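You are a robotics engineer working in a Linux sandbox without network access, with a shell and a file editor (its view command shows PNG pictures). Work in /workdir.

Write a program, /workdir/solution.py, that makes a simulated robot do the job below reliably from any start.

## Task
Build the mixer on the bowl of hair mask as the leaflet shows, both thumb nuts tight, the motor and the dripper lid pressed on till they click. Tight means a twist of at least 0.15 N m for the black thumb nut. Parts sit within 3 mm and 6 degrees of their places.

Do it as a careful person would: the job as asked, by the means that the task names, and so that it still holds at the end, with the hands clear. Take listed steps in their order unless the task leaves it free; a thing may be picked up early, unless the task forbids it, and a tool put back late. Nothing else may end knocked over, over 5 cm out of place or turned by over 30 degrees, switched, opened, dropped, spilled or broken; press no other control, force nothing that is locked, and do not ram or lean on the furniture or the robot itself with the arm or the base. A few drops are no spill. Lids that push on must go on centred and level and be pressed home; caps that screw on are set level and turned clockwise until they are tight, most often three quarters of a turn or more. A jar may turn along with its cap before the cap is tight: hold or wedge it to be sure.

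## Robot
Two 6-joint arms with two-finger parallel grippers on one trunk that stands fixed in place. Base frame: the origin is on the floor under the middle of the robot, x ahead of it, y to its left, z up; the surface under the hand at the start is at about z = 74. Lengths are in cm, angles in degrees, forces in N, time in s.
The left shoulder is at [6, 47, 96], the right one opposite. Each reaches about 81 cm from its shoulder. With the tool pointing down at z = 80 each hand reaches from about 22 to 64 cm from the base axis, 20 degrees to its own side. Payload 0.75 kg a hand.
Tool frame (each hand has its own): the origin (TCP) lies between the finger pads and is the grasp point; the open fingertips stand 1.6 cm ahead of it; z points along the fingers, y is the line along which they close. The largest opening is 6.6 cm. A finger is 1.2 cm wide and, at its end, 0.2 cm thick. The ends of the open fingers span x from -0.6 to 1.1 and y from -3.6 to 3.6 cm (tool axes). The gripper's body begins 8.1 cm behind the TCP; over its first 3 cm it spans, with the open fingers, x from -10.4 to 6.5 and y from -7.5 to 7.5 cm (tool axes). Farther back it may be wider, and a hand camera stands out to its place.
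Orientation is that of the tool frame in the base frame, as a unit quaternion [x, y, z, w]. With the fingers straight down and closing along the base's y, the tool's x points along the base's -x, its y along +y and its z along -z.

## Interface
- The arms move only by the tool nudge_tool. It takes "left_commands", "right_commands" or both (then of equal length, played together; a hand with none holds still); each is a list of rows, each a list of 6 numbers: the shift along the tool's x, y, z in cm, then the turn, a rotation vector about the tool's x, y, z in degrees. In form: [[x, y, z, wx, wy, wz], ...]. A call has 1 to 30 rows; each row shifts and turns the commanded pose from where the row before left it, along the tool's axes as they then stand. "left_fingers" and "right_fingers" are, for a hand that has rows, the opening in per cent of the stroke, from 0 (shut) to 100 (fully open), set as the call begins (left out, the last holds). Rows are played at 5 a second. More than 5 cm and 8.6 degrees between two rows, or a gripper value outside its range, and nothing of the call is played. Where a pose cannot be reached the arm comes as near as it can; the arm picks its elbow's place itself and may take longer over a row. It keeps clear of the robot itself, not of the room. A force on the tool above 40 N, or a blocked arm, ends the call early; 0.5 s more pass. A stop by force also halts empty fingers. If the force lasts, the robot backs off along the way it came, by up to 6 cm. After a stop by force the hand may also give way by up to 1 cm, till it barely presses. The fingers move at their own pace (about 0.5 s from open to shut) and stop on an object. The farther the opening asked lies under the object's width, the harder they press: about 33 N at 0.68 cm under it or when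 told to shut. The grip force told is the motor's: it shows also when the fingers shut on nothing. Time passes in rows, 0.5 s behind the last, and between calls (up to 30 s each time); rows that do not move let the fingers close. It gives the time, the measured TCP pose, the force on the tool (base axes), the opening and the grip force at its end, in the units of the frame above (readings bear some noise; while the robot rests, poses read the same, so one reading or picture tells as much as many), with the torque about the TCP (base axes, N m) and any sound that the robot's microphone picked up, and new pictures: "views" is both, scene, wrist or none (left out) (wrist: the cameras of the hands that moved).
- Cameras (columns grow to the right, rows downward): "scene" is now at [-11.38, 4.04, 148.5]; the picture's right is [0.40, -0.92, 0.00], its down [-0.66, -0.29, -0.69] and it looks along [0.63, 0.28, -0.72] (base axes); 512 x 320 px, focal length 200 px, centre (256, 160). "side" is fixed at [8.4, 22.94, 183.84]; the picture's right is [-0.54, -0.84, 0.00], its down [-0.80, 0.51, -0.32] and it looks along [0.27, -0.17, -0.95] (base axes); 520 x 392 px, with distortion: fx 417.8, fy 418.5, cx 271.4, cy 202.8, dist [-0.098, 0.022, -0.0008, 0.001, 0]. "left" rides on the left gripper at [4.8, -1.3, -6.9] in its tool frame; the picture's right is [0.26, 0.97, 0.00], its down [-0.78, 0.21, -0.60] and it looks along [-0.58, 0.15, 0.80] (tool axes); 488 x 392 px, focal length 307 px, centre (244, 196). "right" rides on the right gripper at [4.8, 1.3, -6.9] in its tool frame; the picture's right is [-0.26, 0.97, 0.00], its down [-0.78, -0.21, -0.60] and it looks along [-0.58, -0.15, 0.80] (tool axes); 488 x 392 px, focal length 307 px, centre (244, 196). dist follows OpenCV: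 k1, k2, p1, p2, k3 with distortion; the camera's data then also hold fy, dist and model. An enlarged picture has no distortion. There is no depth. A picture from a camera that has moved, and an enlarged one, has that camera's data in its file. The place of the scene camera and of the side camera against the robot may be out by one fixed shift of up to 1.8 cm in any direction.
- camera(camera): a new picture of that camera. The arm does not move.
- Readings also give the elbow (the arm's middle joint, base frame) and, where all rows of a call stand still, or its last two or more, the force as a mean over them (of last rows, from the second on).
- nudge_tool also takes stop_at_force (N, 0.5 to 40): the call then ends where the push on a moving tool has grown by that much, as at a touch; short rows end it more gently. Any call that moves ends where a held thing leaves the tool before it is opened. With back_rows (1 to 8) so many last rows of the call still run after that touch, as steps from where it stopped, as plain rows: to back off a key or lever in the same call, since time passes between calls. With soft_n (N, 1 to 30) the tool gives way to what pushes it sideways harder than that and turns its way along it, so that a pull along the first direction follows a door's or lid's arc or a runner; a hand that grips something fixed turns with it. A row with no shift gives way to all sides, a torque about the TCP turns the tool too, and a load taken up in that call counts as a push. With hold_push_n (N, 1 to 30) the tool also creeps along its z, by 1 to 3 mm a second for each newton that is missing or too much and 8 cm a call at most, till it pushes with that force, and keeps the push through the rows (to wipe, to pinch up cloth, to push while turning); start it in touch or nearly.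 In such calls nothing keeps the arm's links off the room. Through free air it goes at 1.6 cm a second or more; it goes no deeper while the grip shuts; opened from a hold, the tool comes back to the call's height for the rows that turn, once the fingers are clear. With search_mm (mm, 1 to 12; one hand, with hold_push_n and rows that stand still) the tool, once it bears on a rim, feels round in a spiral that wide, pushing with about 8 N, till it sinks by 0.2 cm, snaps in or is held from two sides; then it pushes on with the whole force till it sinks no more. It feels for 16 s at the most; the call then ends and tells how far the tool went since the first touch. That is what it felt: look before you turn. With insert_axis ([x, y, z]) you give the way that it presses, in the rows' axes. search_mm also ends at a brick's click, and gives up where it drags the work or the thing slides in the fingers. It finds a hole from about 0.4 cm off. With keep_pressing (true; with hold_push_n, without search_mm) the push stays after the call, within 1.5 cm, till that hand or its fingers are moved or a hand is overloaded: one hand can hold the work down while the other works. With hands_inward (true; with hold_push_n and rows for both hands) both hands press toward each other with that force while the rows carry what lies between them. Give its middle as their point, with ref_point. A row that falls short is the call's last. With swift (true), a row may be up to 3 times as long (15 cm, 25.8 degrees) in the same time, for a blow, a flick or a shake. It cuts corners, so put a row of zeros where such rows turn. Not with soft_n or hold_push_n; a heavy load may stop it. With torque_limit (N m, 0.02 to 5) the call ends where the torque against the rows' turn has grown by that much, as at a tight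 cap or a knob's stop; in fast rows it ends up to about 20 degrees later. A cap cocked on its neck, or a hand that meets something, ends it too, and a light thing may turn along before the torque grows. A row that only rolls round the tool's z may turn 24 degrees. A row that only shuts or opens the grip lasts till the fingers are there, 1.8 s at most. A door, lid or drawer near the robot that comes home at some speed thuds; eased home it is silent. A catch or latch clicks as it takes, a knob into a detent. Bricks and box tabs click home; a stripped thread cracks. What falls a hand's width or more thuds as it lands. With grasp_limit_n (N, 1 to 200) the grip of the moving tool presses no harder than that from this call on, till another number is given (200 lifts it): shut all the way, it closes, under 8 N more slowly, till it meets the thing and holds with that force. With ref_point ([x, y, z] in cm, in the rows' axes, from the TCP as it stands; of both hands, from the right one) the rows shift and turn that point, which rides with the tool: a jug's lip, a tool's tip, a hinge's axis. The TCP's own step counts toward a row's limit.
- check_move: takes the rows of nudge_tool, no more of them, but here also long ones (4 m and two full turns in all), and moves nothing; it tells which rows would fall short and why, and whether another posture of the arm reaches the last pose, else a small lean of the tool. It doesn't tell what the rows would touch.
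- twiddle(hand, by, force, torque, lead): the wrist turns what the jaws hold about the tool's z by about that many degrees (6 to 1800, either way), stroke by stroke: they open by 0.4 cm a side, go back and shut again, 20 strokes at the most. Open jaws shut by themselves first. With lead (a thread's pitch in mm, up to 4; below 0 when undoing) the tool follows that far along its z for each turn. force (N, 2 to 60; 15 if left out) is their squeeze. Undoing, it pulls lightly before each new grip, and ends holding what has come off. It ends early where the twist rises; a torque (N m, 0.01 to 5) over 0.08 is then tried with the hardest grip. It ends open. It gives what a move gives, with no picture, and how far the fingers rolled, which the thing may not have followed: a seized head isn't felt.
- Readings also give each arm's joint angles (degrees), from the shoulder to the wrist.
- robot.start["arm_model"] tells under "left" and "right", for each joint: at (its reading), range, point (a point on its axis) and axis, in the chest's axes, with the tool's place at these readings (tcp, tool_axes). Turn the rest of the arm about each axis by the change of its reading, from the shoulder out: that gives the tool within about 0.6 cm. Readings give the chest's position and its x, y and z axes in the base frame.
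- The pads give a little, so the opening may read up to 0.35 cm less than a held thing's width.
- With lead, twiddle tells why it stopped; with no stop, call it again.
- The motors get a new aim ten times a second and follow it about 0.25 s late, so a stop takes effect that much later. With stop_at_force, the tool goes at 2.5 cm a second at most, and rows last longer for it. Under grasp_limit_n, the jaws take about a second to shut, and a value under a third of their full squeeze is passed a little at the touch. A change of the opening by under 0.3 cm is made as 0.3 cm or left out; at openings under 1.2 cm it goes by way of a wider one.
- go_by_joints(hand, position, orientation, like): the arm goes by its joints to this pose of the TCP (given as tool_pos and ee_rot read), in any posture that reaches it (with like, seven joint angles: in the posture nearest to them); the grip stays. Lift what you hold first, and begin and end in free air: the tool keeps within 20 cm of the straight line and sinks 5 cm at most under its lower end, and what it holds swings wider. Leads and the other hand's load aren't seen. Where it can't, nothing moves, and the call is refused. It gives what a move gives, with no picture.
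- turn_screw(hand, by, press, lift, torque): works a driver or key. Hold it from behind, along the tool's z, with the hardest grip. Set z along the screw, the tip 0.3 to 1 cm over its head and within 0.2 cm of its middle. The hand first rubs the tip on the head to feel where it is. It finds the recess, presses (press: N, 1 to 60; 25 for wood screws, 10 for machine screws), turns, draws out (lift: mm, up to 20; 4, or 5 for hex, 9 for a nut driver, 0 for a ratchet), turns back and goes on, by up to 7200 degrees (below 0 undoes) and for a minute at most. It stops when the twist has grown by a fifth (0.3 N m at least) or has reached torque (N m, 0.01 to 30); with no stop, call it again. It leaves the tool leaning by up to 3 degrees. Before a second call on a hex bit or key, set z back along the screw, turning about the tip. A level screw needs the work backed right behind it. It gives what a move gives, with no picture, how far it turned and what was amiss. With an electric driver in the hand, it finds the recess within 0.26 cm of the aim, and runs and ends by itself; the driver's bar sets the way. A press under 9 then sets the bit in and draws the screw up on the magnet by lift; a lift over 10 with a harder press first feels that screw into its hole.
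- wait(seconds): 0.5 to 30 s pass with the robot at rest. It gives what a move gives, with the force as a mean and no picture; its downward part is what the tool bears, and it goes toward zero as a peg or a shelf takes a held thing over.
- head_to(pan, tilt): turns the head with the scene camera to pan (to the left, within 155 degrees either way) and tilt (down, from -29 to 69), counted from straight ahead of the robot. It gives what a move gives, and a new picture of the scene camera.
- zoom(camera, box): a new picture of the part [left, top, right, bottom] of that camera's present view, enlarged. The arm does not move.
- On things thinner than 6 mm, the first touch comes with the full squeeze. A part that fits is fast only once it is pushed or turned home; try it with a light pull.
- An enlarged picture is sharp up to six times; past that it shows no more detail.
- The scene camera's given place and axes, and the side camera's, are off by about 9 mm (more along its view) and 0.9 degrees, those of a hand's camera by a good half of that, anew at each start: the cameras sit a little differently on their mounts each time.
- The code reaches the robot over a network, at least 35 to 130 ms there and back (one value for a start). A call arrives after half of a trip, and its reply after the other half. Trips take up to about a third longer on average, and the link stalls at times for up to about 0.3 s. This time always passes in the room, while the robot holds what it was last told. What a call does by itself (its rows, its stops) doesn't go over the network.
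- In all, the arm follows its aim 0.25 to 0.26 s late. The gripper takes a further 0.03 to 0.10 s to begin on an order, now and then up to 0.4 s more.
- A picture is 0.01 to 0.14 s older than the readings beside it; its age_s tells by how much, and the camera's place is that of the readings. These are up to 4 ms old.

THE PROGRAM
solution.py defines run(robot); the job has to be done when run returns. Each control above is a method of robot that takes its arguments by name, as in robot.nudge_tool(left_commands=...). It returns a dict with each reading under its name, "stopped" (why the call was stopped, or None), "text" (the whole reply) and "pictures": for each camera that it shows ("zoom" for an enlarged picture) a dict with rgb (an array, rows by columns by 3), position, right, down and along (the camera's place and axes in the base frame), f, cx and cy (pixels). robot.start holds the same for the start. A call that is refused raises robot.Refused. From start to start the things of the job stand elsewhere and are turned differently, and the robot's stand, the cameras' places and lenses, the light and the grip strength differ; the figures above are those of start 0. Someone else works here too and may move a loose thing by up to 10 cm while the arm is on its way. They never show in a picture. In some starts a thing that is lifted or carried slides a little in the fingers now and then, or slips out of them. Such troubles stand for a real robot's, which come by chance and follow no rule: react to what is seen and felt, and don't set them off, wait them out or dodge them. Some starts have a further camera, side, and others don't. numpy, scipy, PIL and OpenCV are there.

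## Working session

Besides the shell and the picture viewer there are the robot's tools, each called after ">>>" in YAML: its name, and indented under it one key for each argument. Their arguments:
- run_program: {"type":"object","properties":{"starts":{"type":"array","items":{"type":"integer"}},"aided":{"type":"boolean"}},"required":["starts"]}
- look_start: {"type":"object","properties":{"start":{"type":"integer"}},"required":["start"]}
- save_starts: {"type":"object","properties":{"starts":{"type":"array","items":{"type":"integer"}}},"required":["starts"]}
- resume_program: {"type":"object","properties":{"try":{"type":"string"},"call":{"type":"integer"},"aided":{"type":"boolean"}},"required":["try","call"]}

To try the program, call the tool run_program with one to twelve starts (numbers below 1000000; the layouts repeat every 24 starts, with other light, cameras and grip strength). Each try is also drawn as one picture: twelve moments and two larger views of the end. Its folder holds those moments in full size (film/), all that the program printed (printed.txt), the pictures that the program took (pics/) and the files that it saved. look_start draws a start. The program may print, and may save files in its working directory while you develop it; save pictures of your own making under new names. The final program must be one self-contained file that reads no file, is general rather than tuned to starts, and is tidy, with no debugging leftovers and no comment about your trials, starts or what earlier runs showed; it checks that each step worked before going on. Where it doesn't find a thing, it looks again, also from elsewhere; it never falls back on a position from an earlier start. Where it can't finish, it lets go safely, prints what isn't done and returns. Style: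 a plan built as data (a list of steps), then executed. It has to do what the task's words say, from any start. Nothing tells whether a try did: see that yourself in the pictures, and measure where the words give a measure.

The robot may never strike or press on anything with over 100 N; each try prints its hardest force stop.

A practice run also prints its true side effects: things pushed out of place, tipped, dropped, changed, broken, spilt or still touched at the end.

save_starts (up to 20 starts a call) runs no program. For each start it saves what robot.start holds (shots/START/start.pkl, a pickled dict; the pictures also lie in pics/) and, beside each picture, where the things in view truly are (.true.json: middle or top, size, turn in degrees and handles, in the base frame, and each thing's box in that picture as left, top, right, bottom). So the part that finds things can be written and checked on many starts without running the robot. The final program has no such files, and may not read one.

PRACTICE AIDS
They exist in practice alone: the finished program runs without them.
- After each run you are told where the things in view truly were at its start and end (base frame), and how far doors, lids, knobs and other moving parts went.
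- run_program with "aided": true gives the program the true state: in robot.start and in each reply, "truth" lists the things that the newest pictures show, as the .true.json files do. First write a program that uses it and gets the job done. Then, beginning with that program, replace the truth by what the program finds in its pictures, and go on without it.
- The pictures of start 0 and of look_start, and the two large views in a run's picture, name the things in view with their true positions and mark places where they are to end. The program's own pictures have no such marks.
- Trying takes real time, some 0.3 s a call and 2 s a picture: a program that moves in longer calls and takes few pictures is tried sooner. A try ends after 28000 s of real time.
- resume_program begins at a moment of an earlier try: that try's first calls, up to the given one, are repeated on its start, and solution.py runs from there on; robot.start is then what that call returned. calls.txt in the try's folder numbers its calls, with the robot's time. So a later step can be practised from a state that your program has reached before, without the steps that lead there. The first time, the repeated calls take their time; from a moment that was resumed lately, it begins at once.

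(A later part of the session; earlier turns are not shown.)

```bash
cd /workdir && cat src/a_base.py src/b_solids.py src/c_parts.py
```

```text
from collections import Counter
from contextlib import contextmanager, suppress
from dataclasses import dataclass, field
from functools import cache
from itertools import islice, product

import cv2
import numpy as np
from scipy.spatial import ConvexHull, cKDTree
from scipy.spatial.transform import Rotation

cv2.setNumThreads(1)


class Mishap(Exception):
    """A step went wrong in a way that another try may mend."""


class Lost(Mishap):
    """A thing is not where it was thought to be."""

    def __init__(self, thing):
        super().__init__(f"the {thing.kind.name} is not where it was thought to be")
        self.thing = thing


# ---------------------------------------------------------------- frames (cm, degrees)

UP = np.array([0.0, 0.0, 1.0])
TABLE_Z = 74.0
BOARD_Z = 74.8


def turn(axis, degrees):
    """Rotation about x, y or z (0, 1, 2) as a 4 x 4 frame; an array of angles gives a stack."""
    angle = np.radians(degrees)
    frame = np.zeros(np.shape(angle) + (4, 4))
    i, j = (axis + 1) % 3, (axis + 2) % 3
    frame[..., axis, axis] = frame[..., 3, 3] = 1
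    frame[..., i, i] = frame[..., j, j] = np.cos(angle)
    frame[..., j, i] = np.sin(angle)
    frame[..., i, j] = -np.sin(angle)
    return frame


def shift(x=0.0, y=0.0, z=0.0):
    frame = np.eye(4)
    frame[:3, 3] = x, y, z
    return frame


def make_frame(rotation, position):
    frame = np.eye(4)
    frame[:3, :3], frame[:3, 3] = rotation, position
    return frame


def inverse(frame):
    return np.linalg.inv(frame)


def carry(frame, points):
    return np.asarray(points, float) @ frame[:3, :3].T + frame[:3, 3]


def unit(vectors):
    return vectors / np.maximum(np.linalg.norm(vectors, axis=-1, keepdims=True), 1e-12)


def length(vector):
    return float(np.linalg.norm(vector))


def cross(a, b):
    return a[..., [1, 2, 0]] * b[..., [2, 0, 1]] - a[..., [2, 0, 1]] * b[..., [1, 2, 0]]


def rotation_of(vector):
    return cv2.Rodrigues(np.radians(np.asarray(vector, float)))[0]


def vector_of(rotation):
    return Rotation.from_matrix(rotation).as_rotvec(degrees=True)


def turn_between(a, b):
    """The shortest rotation vector that takes direction a to direction b."""
    axis = cross(unit(a), unit(b))
    return unit(axis) * np.degrees(np.arctan2(length(axis), unit(a) @ unit(b)))


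def nudged(frame, step, pivot=None):
    """The frame shifted by step[:3] and turned by step[3:] about a pivot, all in outer axes."""
    pivot = frame[:3, 3] if pivot is None else pivot
    rotation = rotation_of(step[3:])
    return make_frame(rotation @ frame[:3, :3], rotation @ (frame[:3, 3] - pivot) + pivot + step[:3])


def difference(frame, other, point=(0, 0, 0)):
    """Shift of a body point and turn that lead from other to frame."""
    return np.r_[carry(frame, point) - carry(other, point), vector_of(frame[:3, :3] @ other[:3, :3].T)]


def tilt_of(frame):
    return float(np.degrees(np.arccos(np.clip(frame[2, 2], -1, 1))))


def yaw_of(frame):
    return float(np.degrees(np.arctan2(frame[1, 0] - frame[0, 1], frame[0, 0] + frame[1, 1])))


def wrap(degrees, period=360.0):
    return (degrees + period / 2) % period - period / 2


def levelled(frame):
    return shift(*frame[:3, 3]) @ turn(2, yaw_of(frame))


def cheapest(costs):
    return np.unravel_index(np.argmin(costs), np.shape(costs))


def ring(radius, count, phase=0.0):
    angles = np.radians(phase + np.arange(count) * 360 / count)
    return radius * np.c_[np.cos(angles), np.sin(angles)]


# ---------------------------------------------------------------- solids


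def strokes(starts, ends, spacing):
    """Points and directions along straight edges."""
    span = np.linalg.norm(ends - starts, axis=1)
    counts = np.maximum(np.round(span / spacing).astype(int), 1)
    index = np.repeat(np.arange(len(starts)), counts)
    share = (np.arange(len(index)) - np.repeat(np.cumsum(counts) - counts, counts) + 0.5) / counts[index]
    return starts[index] + share[:, None] * (ends - starts)[index], unit(ends - starts)[index], index


class Lathe:
    """A turned solid. The profile runs anticlockwise through (radius, height, weight of that edge)."""

    def __init__(self, profile, colour, frame=None, outline=1.0):
        profile = np.array(profile, float)
        self.corners, self.weights = profile[:, :2], profile[:, 2]
        self.steps = np.roll(self.corners, -1, 0) - self.corners
        self.walls = (self.corners[:, 0] + np.roll(self.corners[:, 0], -1)) > 1e-6
        self.colour, self.outline = colour, outline
        self.frame = np.eye(4) if frame is None else frame
        self.back = inverse(self.frame)
        self.hull = carry(self.frame, [(*xy, z) for r, z in self.corners for xy in ring(r, 16)])

    def edges(self, eye, spacing):
        eye = carry(self.back, eye)
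        found = []
        for (radius, z), weight in zip(self.corners, self.weights):
            if weight > 0:
                xy = ring(1.0, max(int(2 * np.pi * radius / spacing), 12), 7.0)
                flat = np.zeros(len(xy))
                found.append((np.c_[radius * xy, flat + z], np.c_[-xy[:, 1], xy[:, 0], flat], flat + weight))
        sides = (self.steps[:, 1] > 0.5 * spacing) & self.walls & (self.outline > 0)
        start, step = self.corners[sides], self.steps[sides]
        cosine = (start[:, 0] + step[:, 0] / step[:, 1] * (eye[2] - start[:, 1])) / max(length(eye[:2]), 1e-6)
        seen = np.abs(cosine) < 0.97
        if seen.any():
            start, end = np.tile(start[seen], (2, 1)), np.tile((start + step)[seen], (2, 1))
            angle = np.arctan2(eye[1], eye[0]) + np.r_[np.arccos(cosine[seen]), -np.arccos(cosine[seen])]
            way = np.c_[np.cos(angle), np.sin(angle)]
            points, along, _ = strokes(np.c_[way * start[:, :1], start[:, 1]], np.c_[way * end[:, :1], end[:, 1]], spacing)
            found.append((points, along, np.full(len(points), self.outline)))
        return [(carry(self.frame, p), d @ self.frame[:3, :3].T, w) for p, d, w in found]

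    def hit(self, eye, rays):
        """How far along each ray the solid begins."""
        eye, rays = carry(self.back, eye), rays @ self.frame[:3, :3]
        (r, z), (dr, dz) = self.corners[self.walls].T, self.steps[self.walls].T
        flat = np.abs(dz) < 1e-6
        rise = np.where(np.abs(rays[:, 2:]) < 1e-9, 1e-9, rays[:, 2:])
        a0, b0, c0 = (rays[:, :2] ** 2).sum(1)[:, None], (rays[:, :2] @ eye[:2])[:, None], eye[:2] @ eye[:2]
        t = (z[flat] - eye[2]) / rise
        share = (np.sqrt(np.maximum(a0 * t * t + 2 * b0 * t + c0, 0)) - r[flat]) / dr[flat]
        nearest = np.where((share >= 0) & (share <= 1) & (t > 0), t, np.inf).min(1, initial=np.inf)
        r, z, slope, dz = r[~flat], z[~flat], dr[~flat] / dz[~flat], dz[~flat]
        m, k = r + slope * (eye[2] - z), slope * rise
        a, b, c = a0 - k * k + 1e-12, b0 - m * k, c0 - m * m
        square = b * b - a * c
        root = np.sqrt(np.maximum(square, 0))
        for t in ((-b - root) / a, (-b + root) / a):
            share = (eye[2] + t * rise - z) / dz
            good = (square > 0) & (share >= 0) & (share <= 1) & (t > 0)
            nearest = np.minimum(nearest, np.where(good, t, np.inf).min(1, initial=np.inf))
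        return nearest

    def distance(self, points):
        points = carry(self.back, points)
        r = np.hypot(points[:, :1], points[:, 1:2]) - self.corners[self.walls, 0]
        z = points[:, 2:] - self.corners[self.walls, 1]
        dr, dz = self.steps[self.walls].T
        share = np.clip((r * dr + z * dz) / (dr * dr + dz * dz), 0, 1)
        gap = np.sqrt(((r - share * dr) ** 2 + (z - share * dz) ** 2).min(1))
        crossings = ((z >= 0) != (z >= dz)) & (r < z * dr / np.where(dz == 0, 1, dz))
        return np.where(crossings.sum(1) % 2 == 1, -gap, gap)


class Block:
    """A convex solid round the given corners."""

    def __init__(self, corners, colour, weight=1.0):
        self.hull, self.colour = np.array(corners, float), colour
        hull = ConvexHull(self.hull)
        self.planes = hull.equations[np.unique(hull.equations.round(4), axis=0, return_index=True)[1]]
        ends = [(np.delete(face, k), i, j) for i, face in enumerate(hull.simplices)
                for k, j in enumerate(hull.neighbors[i]) if i < j and hull.equations[i, :3] @ hull.equations[j, :3] < 0.999]
        self.ends = self.hull[np.array([e[0] for e in ends])]
        self.faces = hull.equations[np.array([e[1:] for e in ends])]
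        self.weight = weight

    def edges(self, eye, spacing):
        facing = (self.faces @ np.r_[eye, 1] > 0).sum(1)
        if self.weight == 0 or not facing.any():
            return []
        points, along, index = strokes(self.ends[facing > 0, 0], self.ends[facing > 0, 1], spacing)
        sharp = 1 - (self.faces[:, 0, :3] * self.faces[:, 1, :3]).sum(1)
        return [(points, along, self.weight * np.where(facing == 1, 1, np.minimum(sharp, 1))[facing > 0][index])]

    def hit(self, eye, rays):
        height, closing = self.planes @ np.r_[eye, 1], rays @ self.planes[:, :3].T
        t = -height / np.where(np.abs(closing) < 1e-9, 1e-9, closing)
        enter, leave = np.where(closing < 0, t, 0).max(1), np.where(closing >= 0, t, np.inf).min(1)
        return np.where((enter > 0) & (enter < leave), enter, np.inf)

    def distance(self, points):
        return (points @ self.planes[:, :3].T + self.planes[:, 3]).max(1)


class Trace:
    """Edges without a body: a closed line of corners on a face that looks up (1) or down (-1)."""

    colour = None

    def __init__(self, outline, z, weight=1.0, facing=1):
        self.hull, self.weight, self.facing = np.c_[outline, np.full(len(outline), z)], weight, facing

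    def edges(self, eye, spacing):
        if (eye[2] - self.hull[0, 2]) * self.facing < 0:
            return []
        starts, ends = self.hull, np.roll(self.hull, -1, 0)
        points, along, _ = strokes(starts, ends, spacing)
        stride = max(int(len(points) * spacing / np.linalg.norm(ends - starts, axis=1).sum()), 1)
        stride -= 1 - stride % 2
        return [(points[::stride], along[::stride], np.full(len(points[::stride]), self.weight))]


class Bore(Trace):
    """A round hole in a level face; rims are (radius, depth, weight), from the face down."""

    def __init__(self, x, y, z, rims):
        super().__init__(ring(rims[0][0], 8) + (x, y), z)
        self.middle, self.rims = np.array([x, y, z]), rims

    def edges(self, eye, spacing):
        eye, found = eye - self.middle, []
        for k, (radius, depth, weight) in enumerate(self.rims if eye[2] > 0 else ()):
            xy = ring(1.0, max(int(2 * np.pi * radius / spacing), 12), 7.0)
            points = np.c_[radius * xy, np.full(len(xy), -depth)]
            keep = np.ones(len(xy), bool)
            for wide, level, _ in self.rims[:k]:
                keep &= np.linalg.norm(points[:, :2] + (eye - points)[:, :2] * (depth - level) / (eye[2] + depth), axis=1) < wide
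            points = points + (eye - points) * depth / (eye[2] + depth) + self.middle
            found.append((points[keep], np.c_[-xy[:, 1], xy[:, 0], 0 * xy[:, 0]][keep], np.full(keep.sum(), weight)))
        return found


def circle(x, y, z, radius, weight=1.0):
    return Trace(ring(radius, 72) + (x, y), z, weight)


def prism(outline, low, high, colour, weight=1.0):
    return Block([(*xy, z) for xy in outline for z in (low, high)], colour, weight)


def box(x, y, z, colour=None, weight=1.0):
    return Block([(a, b, c) for a in x for b in y for c in z], colour, weight)


def rod(start, end, radius, colour, outline=1.0):
    way = np.subtract(end, start)
    frame = make_frame(rotation_of(turn_between(UP, way)), start)
    return Lathe([(0, 0, 0), (radius, 0, 0), (radius, length(way), 0), (0, length(way), 0)], colour, frame, outline)


class Shape:
    """Solids and traces that make up one rigid thing. Glass solids hide nothing."""

    def __init__(self, *pieces):
        self.pieces = pieces
        self.solids = [p for p in pieces if not isinstance(p, Trace)]
        self.opaque = [p for p in self.solids if p.colour != "glass"]
        self.hull = np.vstack([p.hull for p in pieces])
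        self.centre = (self.hull.min(0) + self.hull.max(0)) / 2
        self.half = np.ptp(self.hull, axis=0) / 2
        self.radius = float(np.linalg.norm(self.hull - self.centre, axis=1).max())

    def edges(self, eye, spacing):
        found = [e for piece in self.pieces for e in piece.edges(eye, spacing)]
        return [np.concatenate(column) for column in zip(*found)]

    def hit(self, eye, rays):
        return np.array([solid.hit(eye, rays) for solid in self.opaque])

    def distance(self, points):
        return np.min([solid.distance(points) for solid in self.solids], axis=0)


def depth_along(bodies, eye, rays):
    """How far each ray runs before it meets one of the (shape, frame) bodies."""
    depth = np.full(len(rays), np.inf)
    for shape, frame in bodies:
        centre = carry(frame, shape.centre) - eye
        near = centre @ centre - np.maximum(rays @ centre, 0) ** 2 < shape.radius ** 2
        if near.any():
            found = shape.hit(carry(inverse(frame), eye), rays[near] @ frame[:3, :3]).min(0, initial=np.inf)
            depth[near] = np.minimum(depth[near], found)
    return depth


# ---------------------------------------------------------------- the parts and the hand


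@dataclass(eq=False)
class Kind:
    """A sort of part. Its z axis points up once it is fitted."""

    name: str
    shape: Shape
    bands: tuple = ()        # (radius, low, high) of the round stretches that the fingers may take, the best first
    handle: tuple = (0, 0)   # where the axis of those stretches lies
    period: float = 0.0      # the turn after which it looks the same; 0 for a plain turned part
    keyed: bool = False      # it has to be fitted at a given turn
    stands: bool = True      # it may be set down upright on the way
    heft: float = 0.0        # how much it matters to hold it near its middle
    finest: float = 70.0     # pixels to the centimetre, beyond which its facets show
    rests: tuple = (0,)      # the tilts at which it may lie
    face: tuple = ()         # the gap of the fingertips and the height at which they press it home
    lift: float = 3.0        # how far it has to go straight up when it is taken


def toothed(count, root, tip, height, colour):
    tooth = [(root, -0.12, 0), (tip, -0.051, 0), (tip, 0.051, 0), (root, 0.12, 0)]
    outline = np.vstack([carry(turn(2, 360 * k / count), tooth)[:, :2] for k in range(count)])
    wheel = Lathe([(0.3, 0, 1), (tip, 0, 0), (tip, height, 0), (0.3, height, 0)], colour, outline=0)
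    return wheel, Trace(outline, height, facing=1), Trace(outline, 0, facing=-1)


def post(x, y, foot, wide, shoulder, slim, top, colour, chamfer=0.1):
    return Lathe([(0, foot, 0), (wide, foot, 0.5), (wide, shoulder, 0.5), (slim, shoulder, 0.5), (slim, top - chamfer, 0.4),
                  (slim - chamfer, top, 1), (0, top, 0)], colour, shift(x, y))


SHAFTS = ((2.2, 0.0), (-2.2, 0.0))
STUDS = ((5.5, 0.4), (-5.5, 0.4))
DRIVE = (1.2, 3.72)
SPOUT = (0.0, -5.5)
WIRE = ((0.63, 0, 0.44), (1.93, 0, 0.82), (1.93, 0, 4.55), (0.3, 0, 5.98))

BOWL = Kind("bowl", Shape(
    Lathe([(0, 0, 0), (6.3, 0, 0.5), (7.8, 8.0, 1), (7.8, 8.6, 1), (7.8, 8.8, 0.2), (7.4, 8.8, 0.2), (6.4, 1.5, 0), (0, 1.5, 0)],
          "glass", outline=0),
    Lathe([(0, 1.5, 0), (6.4, 1.5, 0), (6.54, 2.13, 1), (0, 2.13, 0)], "mask", outline=0),
    *[Lathe([(0, 2.13, 0), (0.3, 2.13, 1), (0.3, 3.52, 2), (0.14, 3.72, 3), (0, 3.72, 0)], "steel", shift(x, y), 2) for x, y in SHAFTS]),
    period=180, keyed=True)
BEATER = Kind("beater", Shape(
    Lathe([(0, 0, 0), (0.63, 0, 1), (0.63, 2.55, 0.5), (0.3, 3.03, 0.3), (0.3, 10.27, 1), (0.17, 10.4, 2), (0, 10.4, 0)], "steel"),
    *[rod(carry(turn(2, a), p), carry(turn(2, a), q), 0.095, "steel", 0.5) for a in (0, 90, 180, 270) for p, q in zip(WIRE, WIRE[1:])]),
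    bands=((0.3, 6.4, 10.3),), period=90, stands=False, heft=0.05, rests=(0, 90, 101))
LID = Kind("lid", Shape(
    Lathe([(0, -1.27, 0), (7.3, -1.27, 0), (7.3, -0.45, 0), (8, -0.45, 0.5), (8, 0, 1), (0, 0, 0)], "cream"),
    *[Bore(x, y, 0, [(0.88, 0, 2), (0.79, 0.1, 2)]) for x, y in SHAFTS], Bore(*SPOUT, 0, [(0.82, 0, 2), (0.73, 0.1, 2)]),
    *[post(x, y, 0, 0.6, 2.83, 0.3, 4.13, "cream") for x, y in STUDS], post(*DRIVE, 0, 0.8, 0.9, 0.4, 3.24, "cream")),
    bands=((0.4, 0.9, 3.14),), handle=DRIVE, period=360, keyed=True)
BUSH = Kind("bush", Shape(
    Lathe([(0.323, 0, 0.5), (0.637, 0, 0.5), (0.757, 0.12, 0.5), (0.757, 0.49, 0.5), (1.1, 0.49, 1), (1.1, 1.4, 1), (0.323, 1.4, 1)], "grey")),
    bands=((1.1, 0.49, 1.4),), rests=(0, 49, 90, 180))
ORANGE = Kind("orange gear", Shape(
    *toothed(28, 2.02, 2.33, 0.7, "orange"), Lathe([(0.323, 0.7, 0), (0.9, 0.7, 1), (0.9, 1.6, 2), (0.323, 1.6, 2)], "orange", outline=2)),
    bands=((0.9, 0.7, 1.6), (2.33, 0, 0.7)), period=360 / 28, rests=(0, 24, 148, 180))
BLUE = Kind("blue gear", Shape(
    *toothed(20, 1.42, 1.73, 0.7, "blue"), Lathe([(0.423, 0.7, 0), (0.8, 0.7, 0.5), (0.8, 2.6, 1), (0.423, 2.6, 1)], "blue")),
    bands=((0.8, 0.7, 2.6), (1.73, 0, 0.7)), period=360 / 20, rests=(0, 26, 112, 180))
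COVER = Kind("cover", Shape(
    prism([(s * x, y) for s in (1, -1) for x, y in ((4.61, -3.0), (6.62, -1.21), (6.62, 2.39), (2.8, 6.42))], 0, 3.26, "green"),
    Lathe([(2.25, 3.26, 0.5), (2.585, 3.26, 0.5), (2.585, 4.8, 1), (2.25, 4.8, 1)], "green", shift(*DRIVE)),
    circle(*DRIVE, 3.26, 0.96), *[circle(x, y, 3.26, 0.36, 2) for x, y in STUDS]),
    bands=((2.585, 3.26, 4.8),), handle=DRIVE, period=360, keyed=True)
NUT = Kind("thumb nut", Shape(
    Lathe([(0.328, 0.1, 0.5), (0.44, 0, 0.5), (0.717, 0, 1), (0.717, 0.706, 0.5), (0.98, 0.706, 0.3), (1.08, 0.81, 0.7), (1.08, 2.0, 1),
           (0.328, 2.0, 1)], "black")),
    bands=((1.09, 0.81, 2.0), (0.717, 0, 0.7)), finest=50, rests=(0, 90, 180))
MOTOR = Kind("motor", Shape(
    Lathe([(0, 0.8, 0), (1.09, 0.8, 0), (1.09, 0, 0.7), (2.045, 0, 0.5), (2.2, 0.155, 0.7), (2.2, 6.21, 0), (0, 6.21, 0)], "cream"),
    Lathe([(0, 6.21, 0), (2.2, 6.21, 1), (2.2, 7.4, 1), (0, 7.4, 0)], "green"),
    Lathe([(0, 7.4, 0), (2.2, 7.4, 0), (2.2, 8.78, 0.3), (1.774, 9.4, 0.5), (0, 9.4, 0)], "cream"),
    Lathe([(0, 9.4, 0), (1.084, 9.4, 1), (1.084, 9.7, 0.7), (0, 9.8, 0)], "green")),
    bands=((2.2, 0.2, 8.75),), heft=0.25, rests=(0, 90, 180), face=(3.2, 9.4))
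DRIPPER = Kind("dripper", Shape(
    Lathe([(0.29, 0, 1), (0.545, 0, 0.5), (0.693, 0.15, 0.5), (0.693, 1.2, 0.7), (1.09, 1.2, 1), (1.9, 3.0, 0.5), (1.9, 6.2, 1),
           (1.6, 6.2, 1), (1.6, 3.1, 0), (0.29, 1.3, 0)], "yellow")),
    bands=((1.9, 3.0, 6.2), (0.693, 0.15, 1.2)), stands=False, heft=0.05, rests=(0, 66, 90, 180))
CAP = Kind("dripper lid", Shape(
    Lathe([(0.282, 0, 0.3), (1.45, 0, 0.3), (1.55, 0.5, 0), (2.0, 0.5, 1), (2.0, 1.5, 1), (0.485, 1.5, 1.5), (0.282, 1.3, 1.5)], "white")),
    bands=((2.0, 0.5, 1.5),), rests=(0, 24, 180), face=(2.2, 1.5))
PIN = Kind("drip pin", Shape(
    Lathe([(0, 0, 0), (0.15, 0, 0.5), (0.25, 0.1, 0.5), (0.25, 5.52, 0), (0, 5.52, 0)], "steel"),
    Lathe([(0, 5.52, 0), (0.75, 5.52, 1), (0.75, 7.04, 0.7), (0.6, 7.2, 0.7), (0, 7.2, 0)], "red")),
    bands=((0.75, 5.52, 7.05), (0.25, 0.5, 5.5)), stands=False, rests=(0, 86), lift=6.5)
PLANK = box((-13.5, 13.5), (-15.5, 15.5), (0, 0.8), "wood")
PEG_BOARD = Kind("board with pegs", Shape(PLANK, *[rod((x, -11, 0.8), (x, -11, 2.8), 0.28, "wood", 6) for x in (2, 9.5)]), period=360, keyed=True)
HOLDER_BOARD = Kind("board with holders", Shape(
    PLANK, box((-10.6, -7.4), (9.4, 12.6), (0.8, 2.2), "wood", 3), box((4.9, 7.1), (9.9, 12.1), (0.8, 6.6), "wood", 3)), period=360, keyed=True)
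LEAFLET = Kind("leaflet", Shape(*[Block([(x, y, z) for y in (-21, 21) for x, z in ((0, 0), (13.5, 26.5), (back, 0))], "white", weight)
                                  for back, weight in ((0.3, 1), (13.5, 0))]), period=90, keyed=True)
BOARDS = (HOLDER_BOARD, PEG_BOARD)
PIN_IN_HOLDER = shift(6, 11, 1.1)
STEADY = (*BOARDS, LEAFLET, BOWL)   # these stand flat on the table
STOCK = (*BOARDS, LEAFLET, BOWL, LID, COVER, MOTOR, DRIPPER, ORANGE, ORANGE, BLUE, PIN, CAP, NUT, NUT, BUSH, BUSH, BEATER, BEATER)

TIP = 1.64
PAD = np.array([0.3, 0.0, 0.7])
STROKE = 6.6
FINGER = ((TIP, -0.155, 0.837, 0.0, 0.156), (-3.0, -1.83, 1.75, 0.47, 2.21), (-4.4, -2.3, 2.1, 0.6, 3.1), (-8.1, -2.0, 2.6, 0.6, 3.4))
PALM = (((-2.3, 2.7), (-7.5, 7.5), (-10.6, -8.1)), ((2.7, 6.5), (-2.6, 2.6), (-9.6, -6.5)),
        ((-10.4, -2.3), (-2.4, 2.4), (-14.5, -9.0)), ((-3.2, 3.2), (-3.6, 3.6), (-22.0, -10.6)))


def finger_blocks(gap, sections, grown=0.0):
    return [Block([(x, side * (gap / 2 + y), z + grown) for z, x0, x1, y0, y1 in sections
                   for x in (x0 - grown, x1 + grown) for y in (y0, y1 + grown)], "black") for side in (1, -1)]


@cache
def hand_shape(gap):
    """The hand with its fingers at a gap, a little larger than life."""
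    return Shape(*finger_blocks(gap, FINGER[:2], 0.04), *finger_blocks(gap, FINGER[1:], 0.1), *[box(*sides, "black") for sides in PALM])


@cache
def fingertips(gap):
    """The front parts of the fingers, with only the edges that are really there."""
    blocks = finger_blocks(gap, FINGER[:2])
    for block in blocks:
        real = block.ends[:, :, 2].max(1) > 0
        block.ends, block.faces = block.ends[real], block.faces[real]
    return Shape(*blocks)


def fill(low, high, radius):
    """Middles of a row of balls that just fills a stretch."""
    inner = max(high - low - 2 * radius, 0)
    return (low + high) / 2 + np.linspace(-inner / 2, inner / 2, int(np.ceil(inner / (1.5 * radius))) + 1)


@cache
def hand_balls(gap):
    """Rows of x, y, z and radius that fill the hand."""
    balls, z = [], TIP - 0.1
    while z > -8:
        x0, x1, y0, y1 = (np.interp(-z, [-row[0] for row in FINGER], [row[k] for row in FINGER]) for k in range(1, 5))
        radius = (y1 - y0) / 2
        balls += [(x, side * (gap / 2 + y0 + radius), z, radius) for x in fill(x0, x1, radius) for side in (1, -1)]
        z -= 1.6 * radius
    for sides in PALM:
        radius = min(high - low for low, high in sides) / 2
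        balls += [(*middle, 1.1 * radius) for middle in product(*[fill(low, high, radius) for low, high in sides])]
    return np.array(balls)
```

```bash
cd /workdir && cat src/d_view.py src/e_belief.py
```

```text
# ---------------------------------------------------------------- pictures and edge fitting

# the ranges of red against green, blue against green and brightness, as logarithms and against the white table
TINTS = {"wood": ((0.17, 0.27), (-0.55, -0.32), (-0.45, 0.2)), "steel": ((0.01, 0.17), (-0.3, -0.02), (-0.55, -0.18)),
         "blue": ((-0.7, -0.2), (0.3, 0.8), (-2.5, -0.6)), "mask": ((0.03, 0.09), (-0.45, -0.3), (-0.1, 0.25)),
         "grey": ((-0.05, 0.02), (0.02, 0.11), (-0.75, -0.38)), "green": ((-0.4, -0.17), (-0.3, -0.1), (-1.0, -0.1)),
         "red": ((0.7, 1.4), (-0.45, 0.05), (-0.7, 0.15)), "white": ((-0.03, 0.0), (0.0, 0.05), (0.05, 0.4)),
         "yellow": ((0.15, 0.4), (-2.2, -0.8), (-1.0, 0.2)), "cream": ((0.01, 0.06), (-0.16, -0.07), (-0.1, 0.4)),
         "orange": ((0.45, 0.9), (-1.3, -0.3), (-0.8, 0.3)), "black": ((-0.05, 0.08), (-0.12, 0.1), (-4.0, -0.8))}
TINT_SLACK = (0.04, 0.06, 0.14)
SCATTER = 1.3 * (np.arange(500)[:, None] * (0.7549, 0.5698) % 1) - 0.15


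def gather(maps, layers, places, weights, span):
    """The weighted sum of the maps' values at the places, for every shift of up to span."""
    votes = np.zeros((2 * span + 1, 2 * span + 1), np.float32)
    for layer, (x, y), weight in zip(layers, np.round(places).astype(int) - span, np.float32(weights)):
        patch = maps[layer, max(y, 0):y + 2 * span + 1, max(x, 0):x + 2 * span + 1]
        votes[max(-y, 0):, max(-x, 0):][:patch.shape[0], :patch.shape[1]] += weight * patch
    return votes


class View:
    """One picture, the frame of its camera and the bodies that may stand in its way."""

    def __init__(self, picture, frame):
        self.rgb = np.asarray(picture["rgb"])
        self.f, self.centre = float(picture["f"]), np.array([picture["cx"], picture["cy"]], float) - 0.5
        self.size = np.array(self.rgb.shape[1::-1])
        self.frame, self.screens = frame, []
        self.forget()

    @property
    def eye(self):
        return self.frame[:3, 3]

    def forget(self):
        self.tensors, self.maps = {}, {}

    def project(self, points):
        local = (np.asarray(points, float) - self.eye) @ self.frame[:3, :3]
        return local[..., :2] / np.maximum(local[..., 2:], 0.1) * self.f + self.centre

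    def rays(self, pixels):
        flat = (np.atleast_2d(pixels) - self.centre) / self.f
        return unit(np.c_[flat, np.ones(len(flat))]) @ self.frame[:3, :3].T

    def on_level(self, pixel, z):
        ray = self.rays(pixel)[0]
        return self.eye + ray * (z - self.eye[2]) / min(ray[2], -0.05)

    def holds(self, pixels, margin=3):
        return ((pixels > margin) & (pixels < self.size - 1 - margin)).all(-1)

    def scale(self, point):
        """Pixels to the centimetre at a point."""
        return self.f / max((point - self.eye) @ self.frame[:3, 2], 1.0)

    def tensor(self, blur):
        """Products of the colour gradients, in units of the picture's grain."""
        if blur not in self.tensors:
            image = cv2.GaussianBlur(np.sqrt(self.rgb.astype(np.float32) + 8), (0, 0), blur)
            grey = image.mean(2, keepdims=True)
            image = 1.6 * image - 0.6 * grey
            gx, gy = cv2.Sobel(image, cv2.CV_32F, 1, 0), cv2.Sobel(image, cv2.CV_32F, 0, 1)
            tensor = np.dstack([cv2.transform(p, np.ones((1, 3))) for p in (gx * gx, gx * gy, gy * gy)])
            grain = max(float(np.percentile((tensor[::3, ::3, 0] + tensor[::3, ::3, 2]), 40)), 0.02 / blur ** 2)
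            self.tensors[blur] = tensor / grain
        return self.tensors[blur]

    def outline(self, shape, frame, count=400):
        """The shape's edges that the camera sees: points, pixels, normals in the picture, weights."""
        spacing = max(shape.radius * 16 / count, 2.0 / self.scale(carry(frame, shape.centre)))
        points, along, weights = shape.edges(carry(inverse(frame), self.eye), spacing)
        points, along = carry(frame, points), along @ frame[:3, :3].T
        pixels = self.project(points)
        keep = self.holds(pixels)
        points, along, weights, pixels = points[keep], along[keep], weights[keep], pixels[keep]
        if len(points):
            tangent = self.project(points + 0.01 * along) - pixels
            weights = weights * np.minimum(np.linalg.norm(tangent, axis=1) / (0.007 * self.scale(points.mean(0))), 1)
            normals = unit(tangent)[:, ::-1] * (1, -1)
            far = np.linalg.norm(points - self.eye, axis=1)
            aside = [self.rays(pixels + side * 0.012 * self.f / far[:, None] * normals) for side in (1, -1)]
            own = depth_along([(shape, frame)], self.eye, np.vstack(aside)).reshape(2, -1).max(0)
            keep = (own > far - 0.06) & (depth_along(self.screens, self.eye, self.rays(pixels)) > far - 0.1)
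            return points[keep], pixels[keep], normals[keep], weights[keep]
        return points, pixels, pixels, weights

    def ridges(self, pixels, normals, reach, blur):
        """Edge strength (0 to 1) and place of the edges met along each normal."""
        offsets = np.arange(-np.ceil(reach / blur) - 1, np.ceil(reach / blur) + 2) * blur
        spots = (pixels[:, None] + offsets[:, None] * normals[:, None]).astype(np.float32)
        xx, xy, yy = np.moveaxis(cv2.remap(self.tensor(blur), spots, None, cv2.INTER_LINEAR), 2, 0)
        nx, ny = normals[:, :1], normals[:, 1:]
        across = np.maximum(xx * nx * nx + 2 * xy * nx * ny + yy * ny * ny, 0)
        slope = np.sqrt(across)
        before, here, after = slope[:, :-2], slope[:, 1:-1], slope[:, 2:]
        strength = (across / (across + 30) * (across / (xx + yy + 1e-6)) ** 6)[:, 1:-1]
        fine = np.clip(0.5 * (before - after) / np.minimum(before - 2 * here + after, -1e-6), -0.5, 0.5)
        return np.where((here > before) & (here >= after), strength, 0), offsets[1:-1] + fine * blur

    def edge_maps(self, stride):
        """For each of eight directions, how near each place of a coarse grid is to an edge of that direction."""
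        if stride not in self.maps:
            xx, xy, yy = np.moveaxis(self.tensor(1.0 if stride < 3 else 2.0), 2, 0)
            maps = []
            for angle in np.radians(np.arange(8) * 22.5):
                c, s = np.float32([np.cos(angle), np.sin(angle)])
                across = np.maximum(xx * (c * c) + xy * (2 * c * s) + yy * (s * s), 0)
                share = np.square(across / (xx + yy + 1e-6))
                strength = cv2.GaussianBlur(across / (across + 60) * share * share, (0, 0), 0.6 * stride)
                maps.append(strength[::stride, ::stride])
            maps = np.array(maps)
            self.maps[stride] = maps - 0.5 * maps.mean(0)
        return self.maps[stride]

    def edge_votes(self, shape, frame, span, stride):
        """For each shift on the coarse grid, how well the shape's edges fit the picture: those along it and those across."""
        _, pixels, normals, weights = self.outline(shape, frame, 110)
        bins = np.round(np.degrees(np.arctan2(normals[:, 1], normals[:, 0])) / 22.5).astype(int) % 8
        along = np.abs(normals @ np.linalg.eigh((normals.T * weights) @ normals)[1][:, 1]) > 0.8
        return np.array([gather(self.edge_maps(stride), bins[some], pixels[some] / stride, weights[some] / (weights[some].sum() + 2), span)
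                         for some in (along, ~along)])

    def slide(self, shape, frame, radius, stride):
        """Slides the shape's outline over the picture, by up to radius pixels. Gives the best match and its frame."""
        span = int(radius / stride) + 1
        votes = self.edge_votes(shape, frame, span, stride).mean(0)
        centre = carry(frame, shape.centre)
        ray = self.rays(self.project(centre) + stride * (np.array(cheapest(-votes))[::-1] - span))[0]
        return float(votes.max()), nudged(frame, np.r_[0, 0, 0, turn_between(centre - self.eye, ray)], self.eye) if votes.any() else frame

    def tint_maps(self, stride):
        """For each of the tints, how well each place of a coarse grid matches it. The table and the boards tell the light."""
        if ("tints", stride) not in self.maps:
            image = cv2.blur(self.rgb, (stride + 1, stride + 1))[::stride, ::stride]
            red, green, blue = np.moveaxis(np.log(image.astype(np.float32) + 6), 2, 0)
            skip = red.shape[1] // 60
            rays = self.rays(stride * skip * np.argwhere(np.isfinite(red[::skip, ::skip]))[:, ::-1])
            far = (TABLE_Z - self.eye[2]) / np.minimum(rays[:, 2], -0.05)
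            benched = (np.abs(self.eye + far[:, None] * rays - (50, 15, 0))[:, :2] < (28, 65)).all(1)
            hues = np.c_[(red - green)[::skip, ::skip].ravel(), (blue - green)[::skip, ::skip].ravel()][benched]
            casts = np.array(list(product(np.arange(-0.1, 0.22, 0.01), np.arange(-0.28, 0.1, 0.01))), np.float32)
            tree = cKDTree(np.vstack([hues, hues - (0.205, -0.39), casts.mean(0)]))
            cast = casts[tree.query_ball_point(casts, 0.03, return_length=True).argmax()]
            shrink = min(1.3 * np.median(far) / self.f, 0.5)
            rough = cv2.medianBlur(cv2.resize(self.rgb[..., 0], None, fx=shrink, fy=shrink, interpolation=cv2.INTER_AREA), 25)
            light = np.log(cv2.resize(rough, red.shape[::-1]).astype(np.float32) + 6)
            tint = red - green - cast[0], blue - green - cast[1], red - light
            self.maps["tints", stride] = np.array([
                np.exp(-0.5 * sum(((t - np.clip(t, *span)) / slack) ** 2 for t, span, slack in zip(tint, spans, TINT_SLACK)))
                for spans in TINTS.values()])
        return self.maps["tints", stride]

    def tint_votes(self, shape, frame, span, stride):
        """How well the shape's colours fit the picture, and end where it ends, for each shift on the coarse grid."""
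        corners = self.project(carry(frame, shape.hull))
        pixels = corners.min(0) + np.ptp(corners, axis=0) * SCATTER
        pixels = pixels[self.holds(pixels)]
        if not len(pixels):
            return np.zeros((2 * span + 1, 2 * span + 1), np.float32)
        rays = self.rays(pixels)
        depths = shape.hit(carry(inverse(frame), self.eye), rays @ frame[:3, :3])
        open_view = depth_along(self.screens, self.eye, rays) > np.minimum(depths.min(0), length(carry(frame, shape.centre) - self.eye))
        on = np.isfinite(depths.min(0))
        tints = np.array([list(TINTS).index(solid.colour) for solid in shape.opaque])[depths.argmin(0)]
        tints[~on] = np.bincount(tints[on], minlength=1).argmax()
        used = np.where(on, np.cumsum(on), np.cumsum(~on)) <= 65
        weights = open_view * np.where(on, 1 / (1 + (on & used & open_view).sum()), -0.5 / (1 + (~on & used).sum()))
        return gather(self.tint_maps(stride), tints[used], pixels[used] / stride, weights[used], span)

    def slopes(self, points, pixels, normals, pivot):
        """Pixels that each edge point moves along its normal for a shift (cm) and turn (degrees)."""
        depth = (points - self.eye) @ self.frame[:3, 2]
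        local = np.c_[normals, -(normals * (pixels - self.centre)).sum(1) / self.f] * (self.f / depth)[:, None]
        push = local @ self.frame[:3, :3].T
        return np.c_[push, np.radians(cross(points - pivot, push))]


@dataclass
class Fit:
    frame: np.ndarray
    score: float = 0.0
    seen: float = 0.0
    worst: float = 0.0   # the score of the edges of the direction that fits least
    spread: np.ndarray = field(default_factory=lambda: np.eye(6) * 100)


def firmness(position, angle, axes=np.eye(3)):
    """Information matrix of a guess that is good to so many cm and degrees along the given axes."""
    both = np.kron(np.eye(2), axes)
    return both @ np.diag(1 / np.r_[np.broadcast_to(position, 3), np.broadcast_to(angle, 3)] ** 2) @ both.T


def fit_edges(views, shape, frame, firm, reaches=(8, 4, 2), guess=None, pivot=None, count=400):
    """Moves the shape until its edges lie on the pictures' edges, held to the guess by firm."""
    guess = frame if guess is None else guess
    local = shape.centre if pivot is None else pivot
    for reach in reaches:
        centre, rows = carry(frame, local), []
        for view in views:
            points, pixels, normals, weights = view.outline(shape, frame, count)
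            if len(points):
                rows.append((view.slopes(points, pixels, normals, centre), weights, normals,
                             *view.ridges(pixels, normals, reach, 2.0 if reach > 9 else 1.0)))
        if not rows:
            return Fit(frame)
        slopes, weights, normals, strength, place = (np.concatenate(column) for column in zip(*rows))
        step, away = np.zeros(6), difference(frame, guess, local)
        share = weights * min(1.0, 80 / weights.sum())
        for width in np.geomspace(0.6 * reach, max(0.25 * reach, 0.6), 5):
            pull = strength * np.exp(-0.5 * ((place - (slopes @ step)[:, None]) / width) ** 2)
            total = pull.sum(1)
            trust = share * total / (total + 0.15) / max(0.5 * width, 0.5) ** 2
            information = slopes.T @ (slopes * trust[:, None]) + firm
            aim = (pull * place).sum(1) / (total + 1e-9)
            step = np.linalg.solve(information, slopes.T @ (trust * aim) - firm @ away)
        frame = nudged(frame, step, centre)
    match = (strength * np.exp(-0.5 * ((place - (slopes @ step)[:, None]) / 0.9) ** 2)).max(1)
    facing = weights * (ring(1.0, 12)[:6] @ normals.T) ** 4
    worst = (facing @ match / (facing.sum(1) + 2)).min()
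    return Fit(frame, float(match @ weights / weights.sum()), float(weights.sum()), float(worst), np.linalg.inv(information))


# ---------------------------------------------------------------- what is known, and how well


def doubt(position, angle, axes=np.eye(3)):
    """Covariance of a frame that is good to so many cm and degrees along the given axes."""
    both = np.kron(np.eye(2), axes)
    return both @ np.diag(np.r_[np.broadcast_to(position, 3), np.broadcast_to(angle, 3)] ** 2.0) @ both.T


class Belief:
    """One Kalman filter over the arms' errors, the cameras' mounts and the places of all things."""

    SIZE = 6 * (len(STOCK) + 7)

    def __init__(self):
        self.nodes, self.cov = [], np.zeros((self.SIZE, self.SIZE))

    def enrol(self, node):
        self.nodes.append(node)
        return slice(6 * len(self.nodes) - 6, 6 * len(self.nodes))

    def reset(self, node, spread):
        self.cov[node.slot] = self.cov[:, node.slot] = 0
        self.cov[node.slot, node.slot] = spread

    def state(self):
        return self.cov.copy(), [dict(vars(node)) for node in self.nodes]

    def go_back(self, state):
        """Returns to a state. The robot must have rested since."""
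        self.cov = state[0]
        for node, figures in zip(self.nodes, state[1]):
            vars(node).update(figures)

    @contextmanager
    def trial(self):
        """Whatever is taken in within this block is forgotten afterwards."""
        before = self.state()
        yield
        self.go_back(before)

    def absorb(self, slopes, before, step, after):
        """Takes in that slopes @ state, known to within before, turned out to be step to within after."""
        gain = self.cov @ slopes.T @ np.linalg.inv(before)
        for node, change in zip(self.nodes, (gain @ step).reshape(-1, 6)):
            node.correct(change)
        self.cov -= gain @ (before - after) @ gain.T
        self.cov = (self.cov + self.cov.T) / 2


class Node:
    """An uncertain frame that rides on its parent, or stands in the room."""

    def __init__(self, belief, parent, local, spread):
        self.belief, self.slot = belief, belief.enrol(self)
        self.attach(parent, local, spread)

    def attach(self, parent, local, spread):
        self.parent, self.local = parent, local
        self.belief.reset(self, spread)

    @property
    def frame(self):
        return self.local if self.parent is None else self.parent.frame @ self.local

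    def loosen(self, position, angle):
        """Allows for an unseen movement; the figures are along the room's axes."""
        self.belief.cov[self.slot, self.slot] += doubt(position, angle, self.frame[:3, :3].T)

    def correct(self, change):
        self.local = self.local @ make_frame(rotation_of(change[3:]), change[:3])

    def own_motion(self, pivot):
        frame = self.frame
        axes = frame[:3, :3]
        return np.block([[axes, np.radians(cross(axes.T, pivot - frame[:3, 3])).T], [np.zeros((3, 3)), axes]])

    def motion(self, pivot):
        """How the body point at pivot shifts and turns with each figure of the belief."""
        slopes = np.zeros((6, Belief.SIZE)) if self.parent is None else self.parent.motion(pivot)
        slopes[:, self.slot] = self.own_motion(pivot)
        return slopes


class Thing(Node):
    """A part, a board or the leaflet. While it is missing, it stays an obstacle where it was last seen."""

    def __init__(self, belief, kind):
        super().__init__(belief, None, shift(), doubt(1.0, 1.0))
        self.kind, self.missing, self.false_places, self.leads, self.failed_grips = kind, True, [], [], []
        self.seat, self.clicked, self.tries = None, False, 0

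    def put(self, frame, camera, position, angle):
        """Sets it where a camera saw it on a known level, so that it shares that camera's error."""
        self.attach(None, frame, np.zeros((6, 6)))
        ray, slopes, cov = self.centre - camera.frame[:3, 3], camera.motion(self.centre), self.belief.cov
        slopes[:3] -= np.outer(ray / ray[2], slopes[2])
        slopes[3:5] = 0
        slopes = np.linalg.solve(self.own_motion(self.centre), slopes)
        shared = slopes @ cov
        cov[self.slot], cov[:, self.slot], cov[self.slot, self.slot] = shared, shared.T, shared @ slopes.T
        self.loosen(position, angle)
        self.missing = False

    def stir(self, position, angle):
        """Allows for the ways in which it may have moved: between the pads, or along what carries it, but never as far as its twin."""
        if isinstance(self.parent, Arm):
            back = inverse(self.local)
            lever = np.block([[np.eye(3), np.radians(cross(np.eye(3), -carry(back, PAD))).T], [np.zeros((3, 3)), np.eye(3)]])
            spread = doubt(position * np.array([1, 0.4, 1]), angle * np.array([0.6, 1, 0.6]), back[:3, :3])
            self.belief.cov[self.slot, self.slot] += lever @ spread @ lever.T
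        elif self.parent is None:
            self.loosen(position * np.array([1, 1, 0.15]), angle * np.array([0.05, 0.05, 1]))
        else:
            play = 1.0 if self.kind is LID else 0.3
            self.loosen(min(position, 0.3) * np.array([play, play, 0.2]), min(angle, 4.0) * np.array([0.1, 0.1, 0.5]))
            if STOCK.count(self.kind) > 1:
                position, angle = min(position, 0.3), min(angle, 4.0)
            self.parent.stir(*(position, angle) if self.parent.parent or position > 0.5 else (0.1 * position, 0.03 * angle))

    @property
    def out_of_pads(self):
        """Whether it counts as held, though the fingers would not touch it."""
        if not isinstance(self.parent, Arm):
            return False
        pads = PAD + np.outer((0.5, -0.5), (0, self.parent.gap, 0))
        return self.kind.shape.distance(carry(inverse(self.local), pads)).max() > 0.9

    @property
    def root(self):
        return self.parent.root if isinstance(self.parent, Thing) else self

    @property
    def body(self):
        return self.kind.shape, self.frame

    @property
    def screen(self):
        """The body as it hides others; a board must not hide the foot of what stands on it."""
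        return self.kind.shape, shift(z=-0.6 * (self.kind in BOARDS)) @ self.frame

    @property
    def centre(self):
        return carry(self.frame, self.kind.shape.centre)
```

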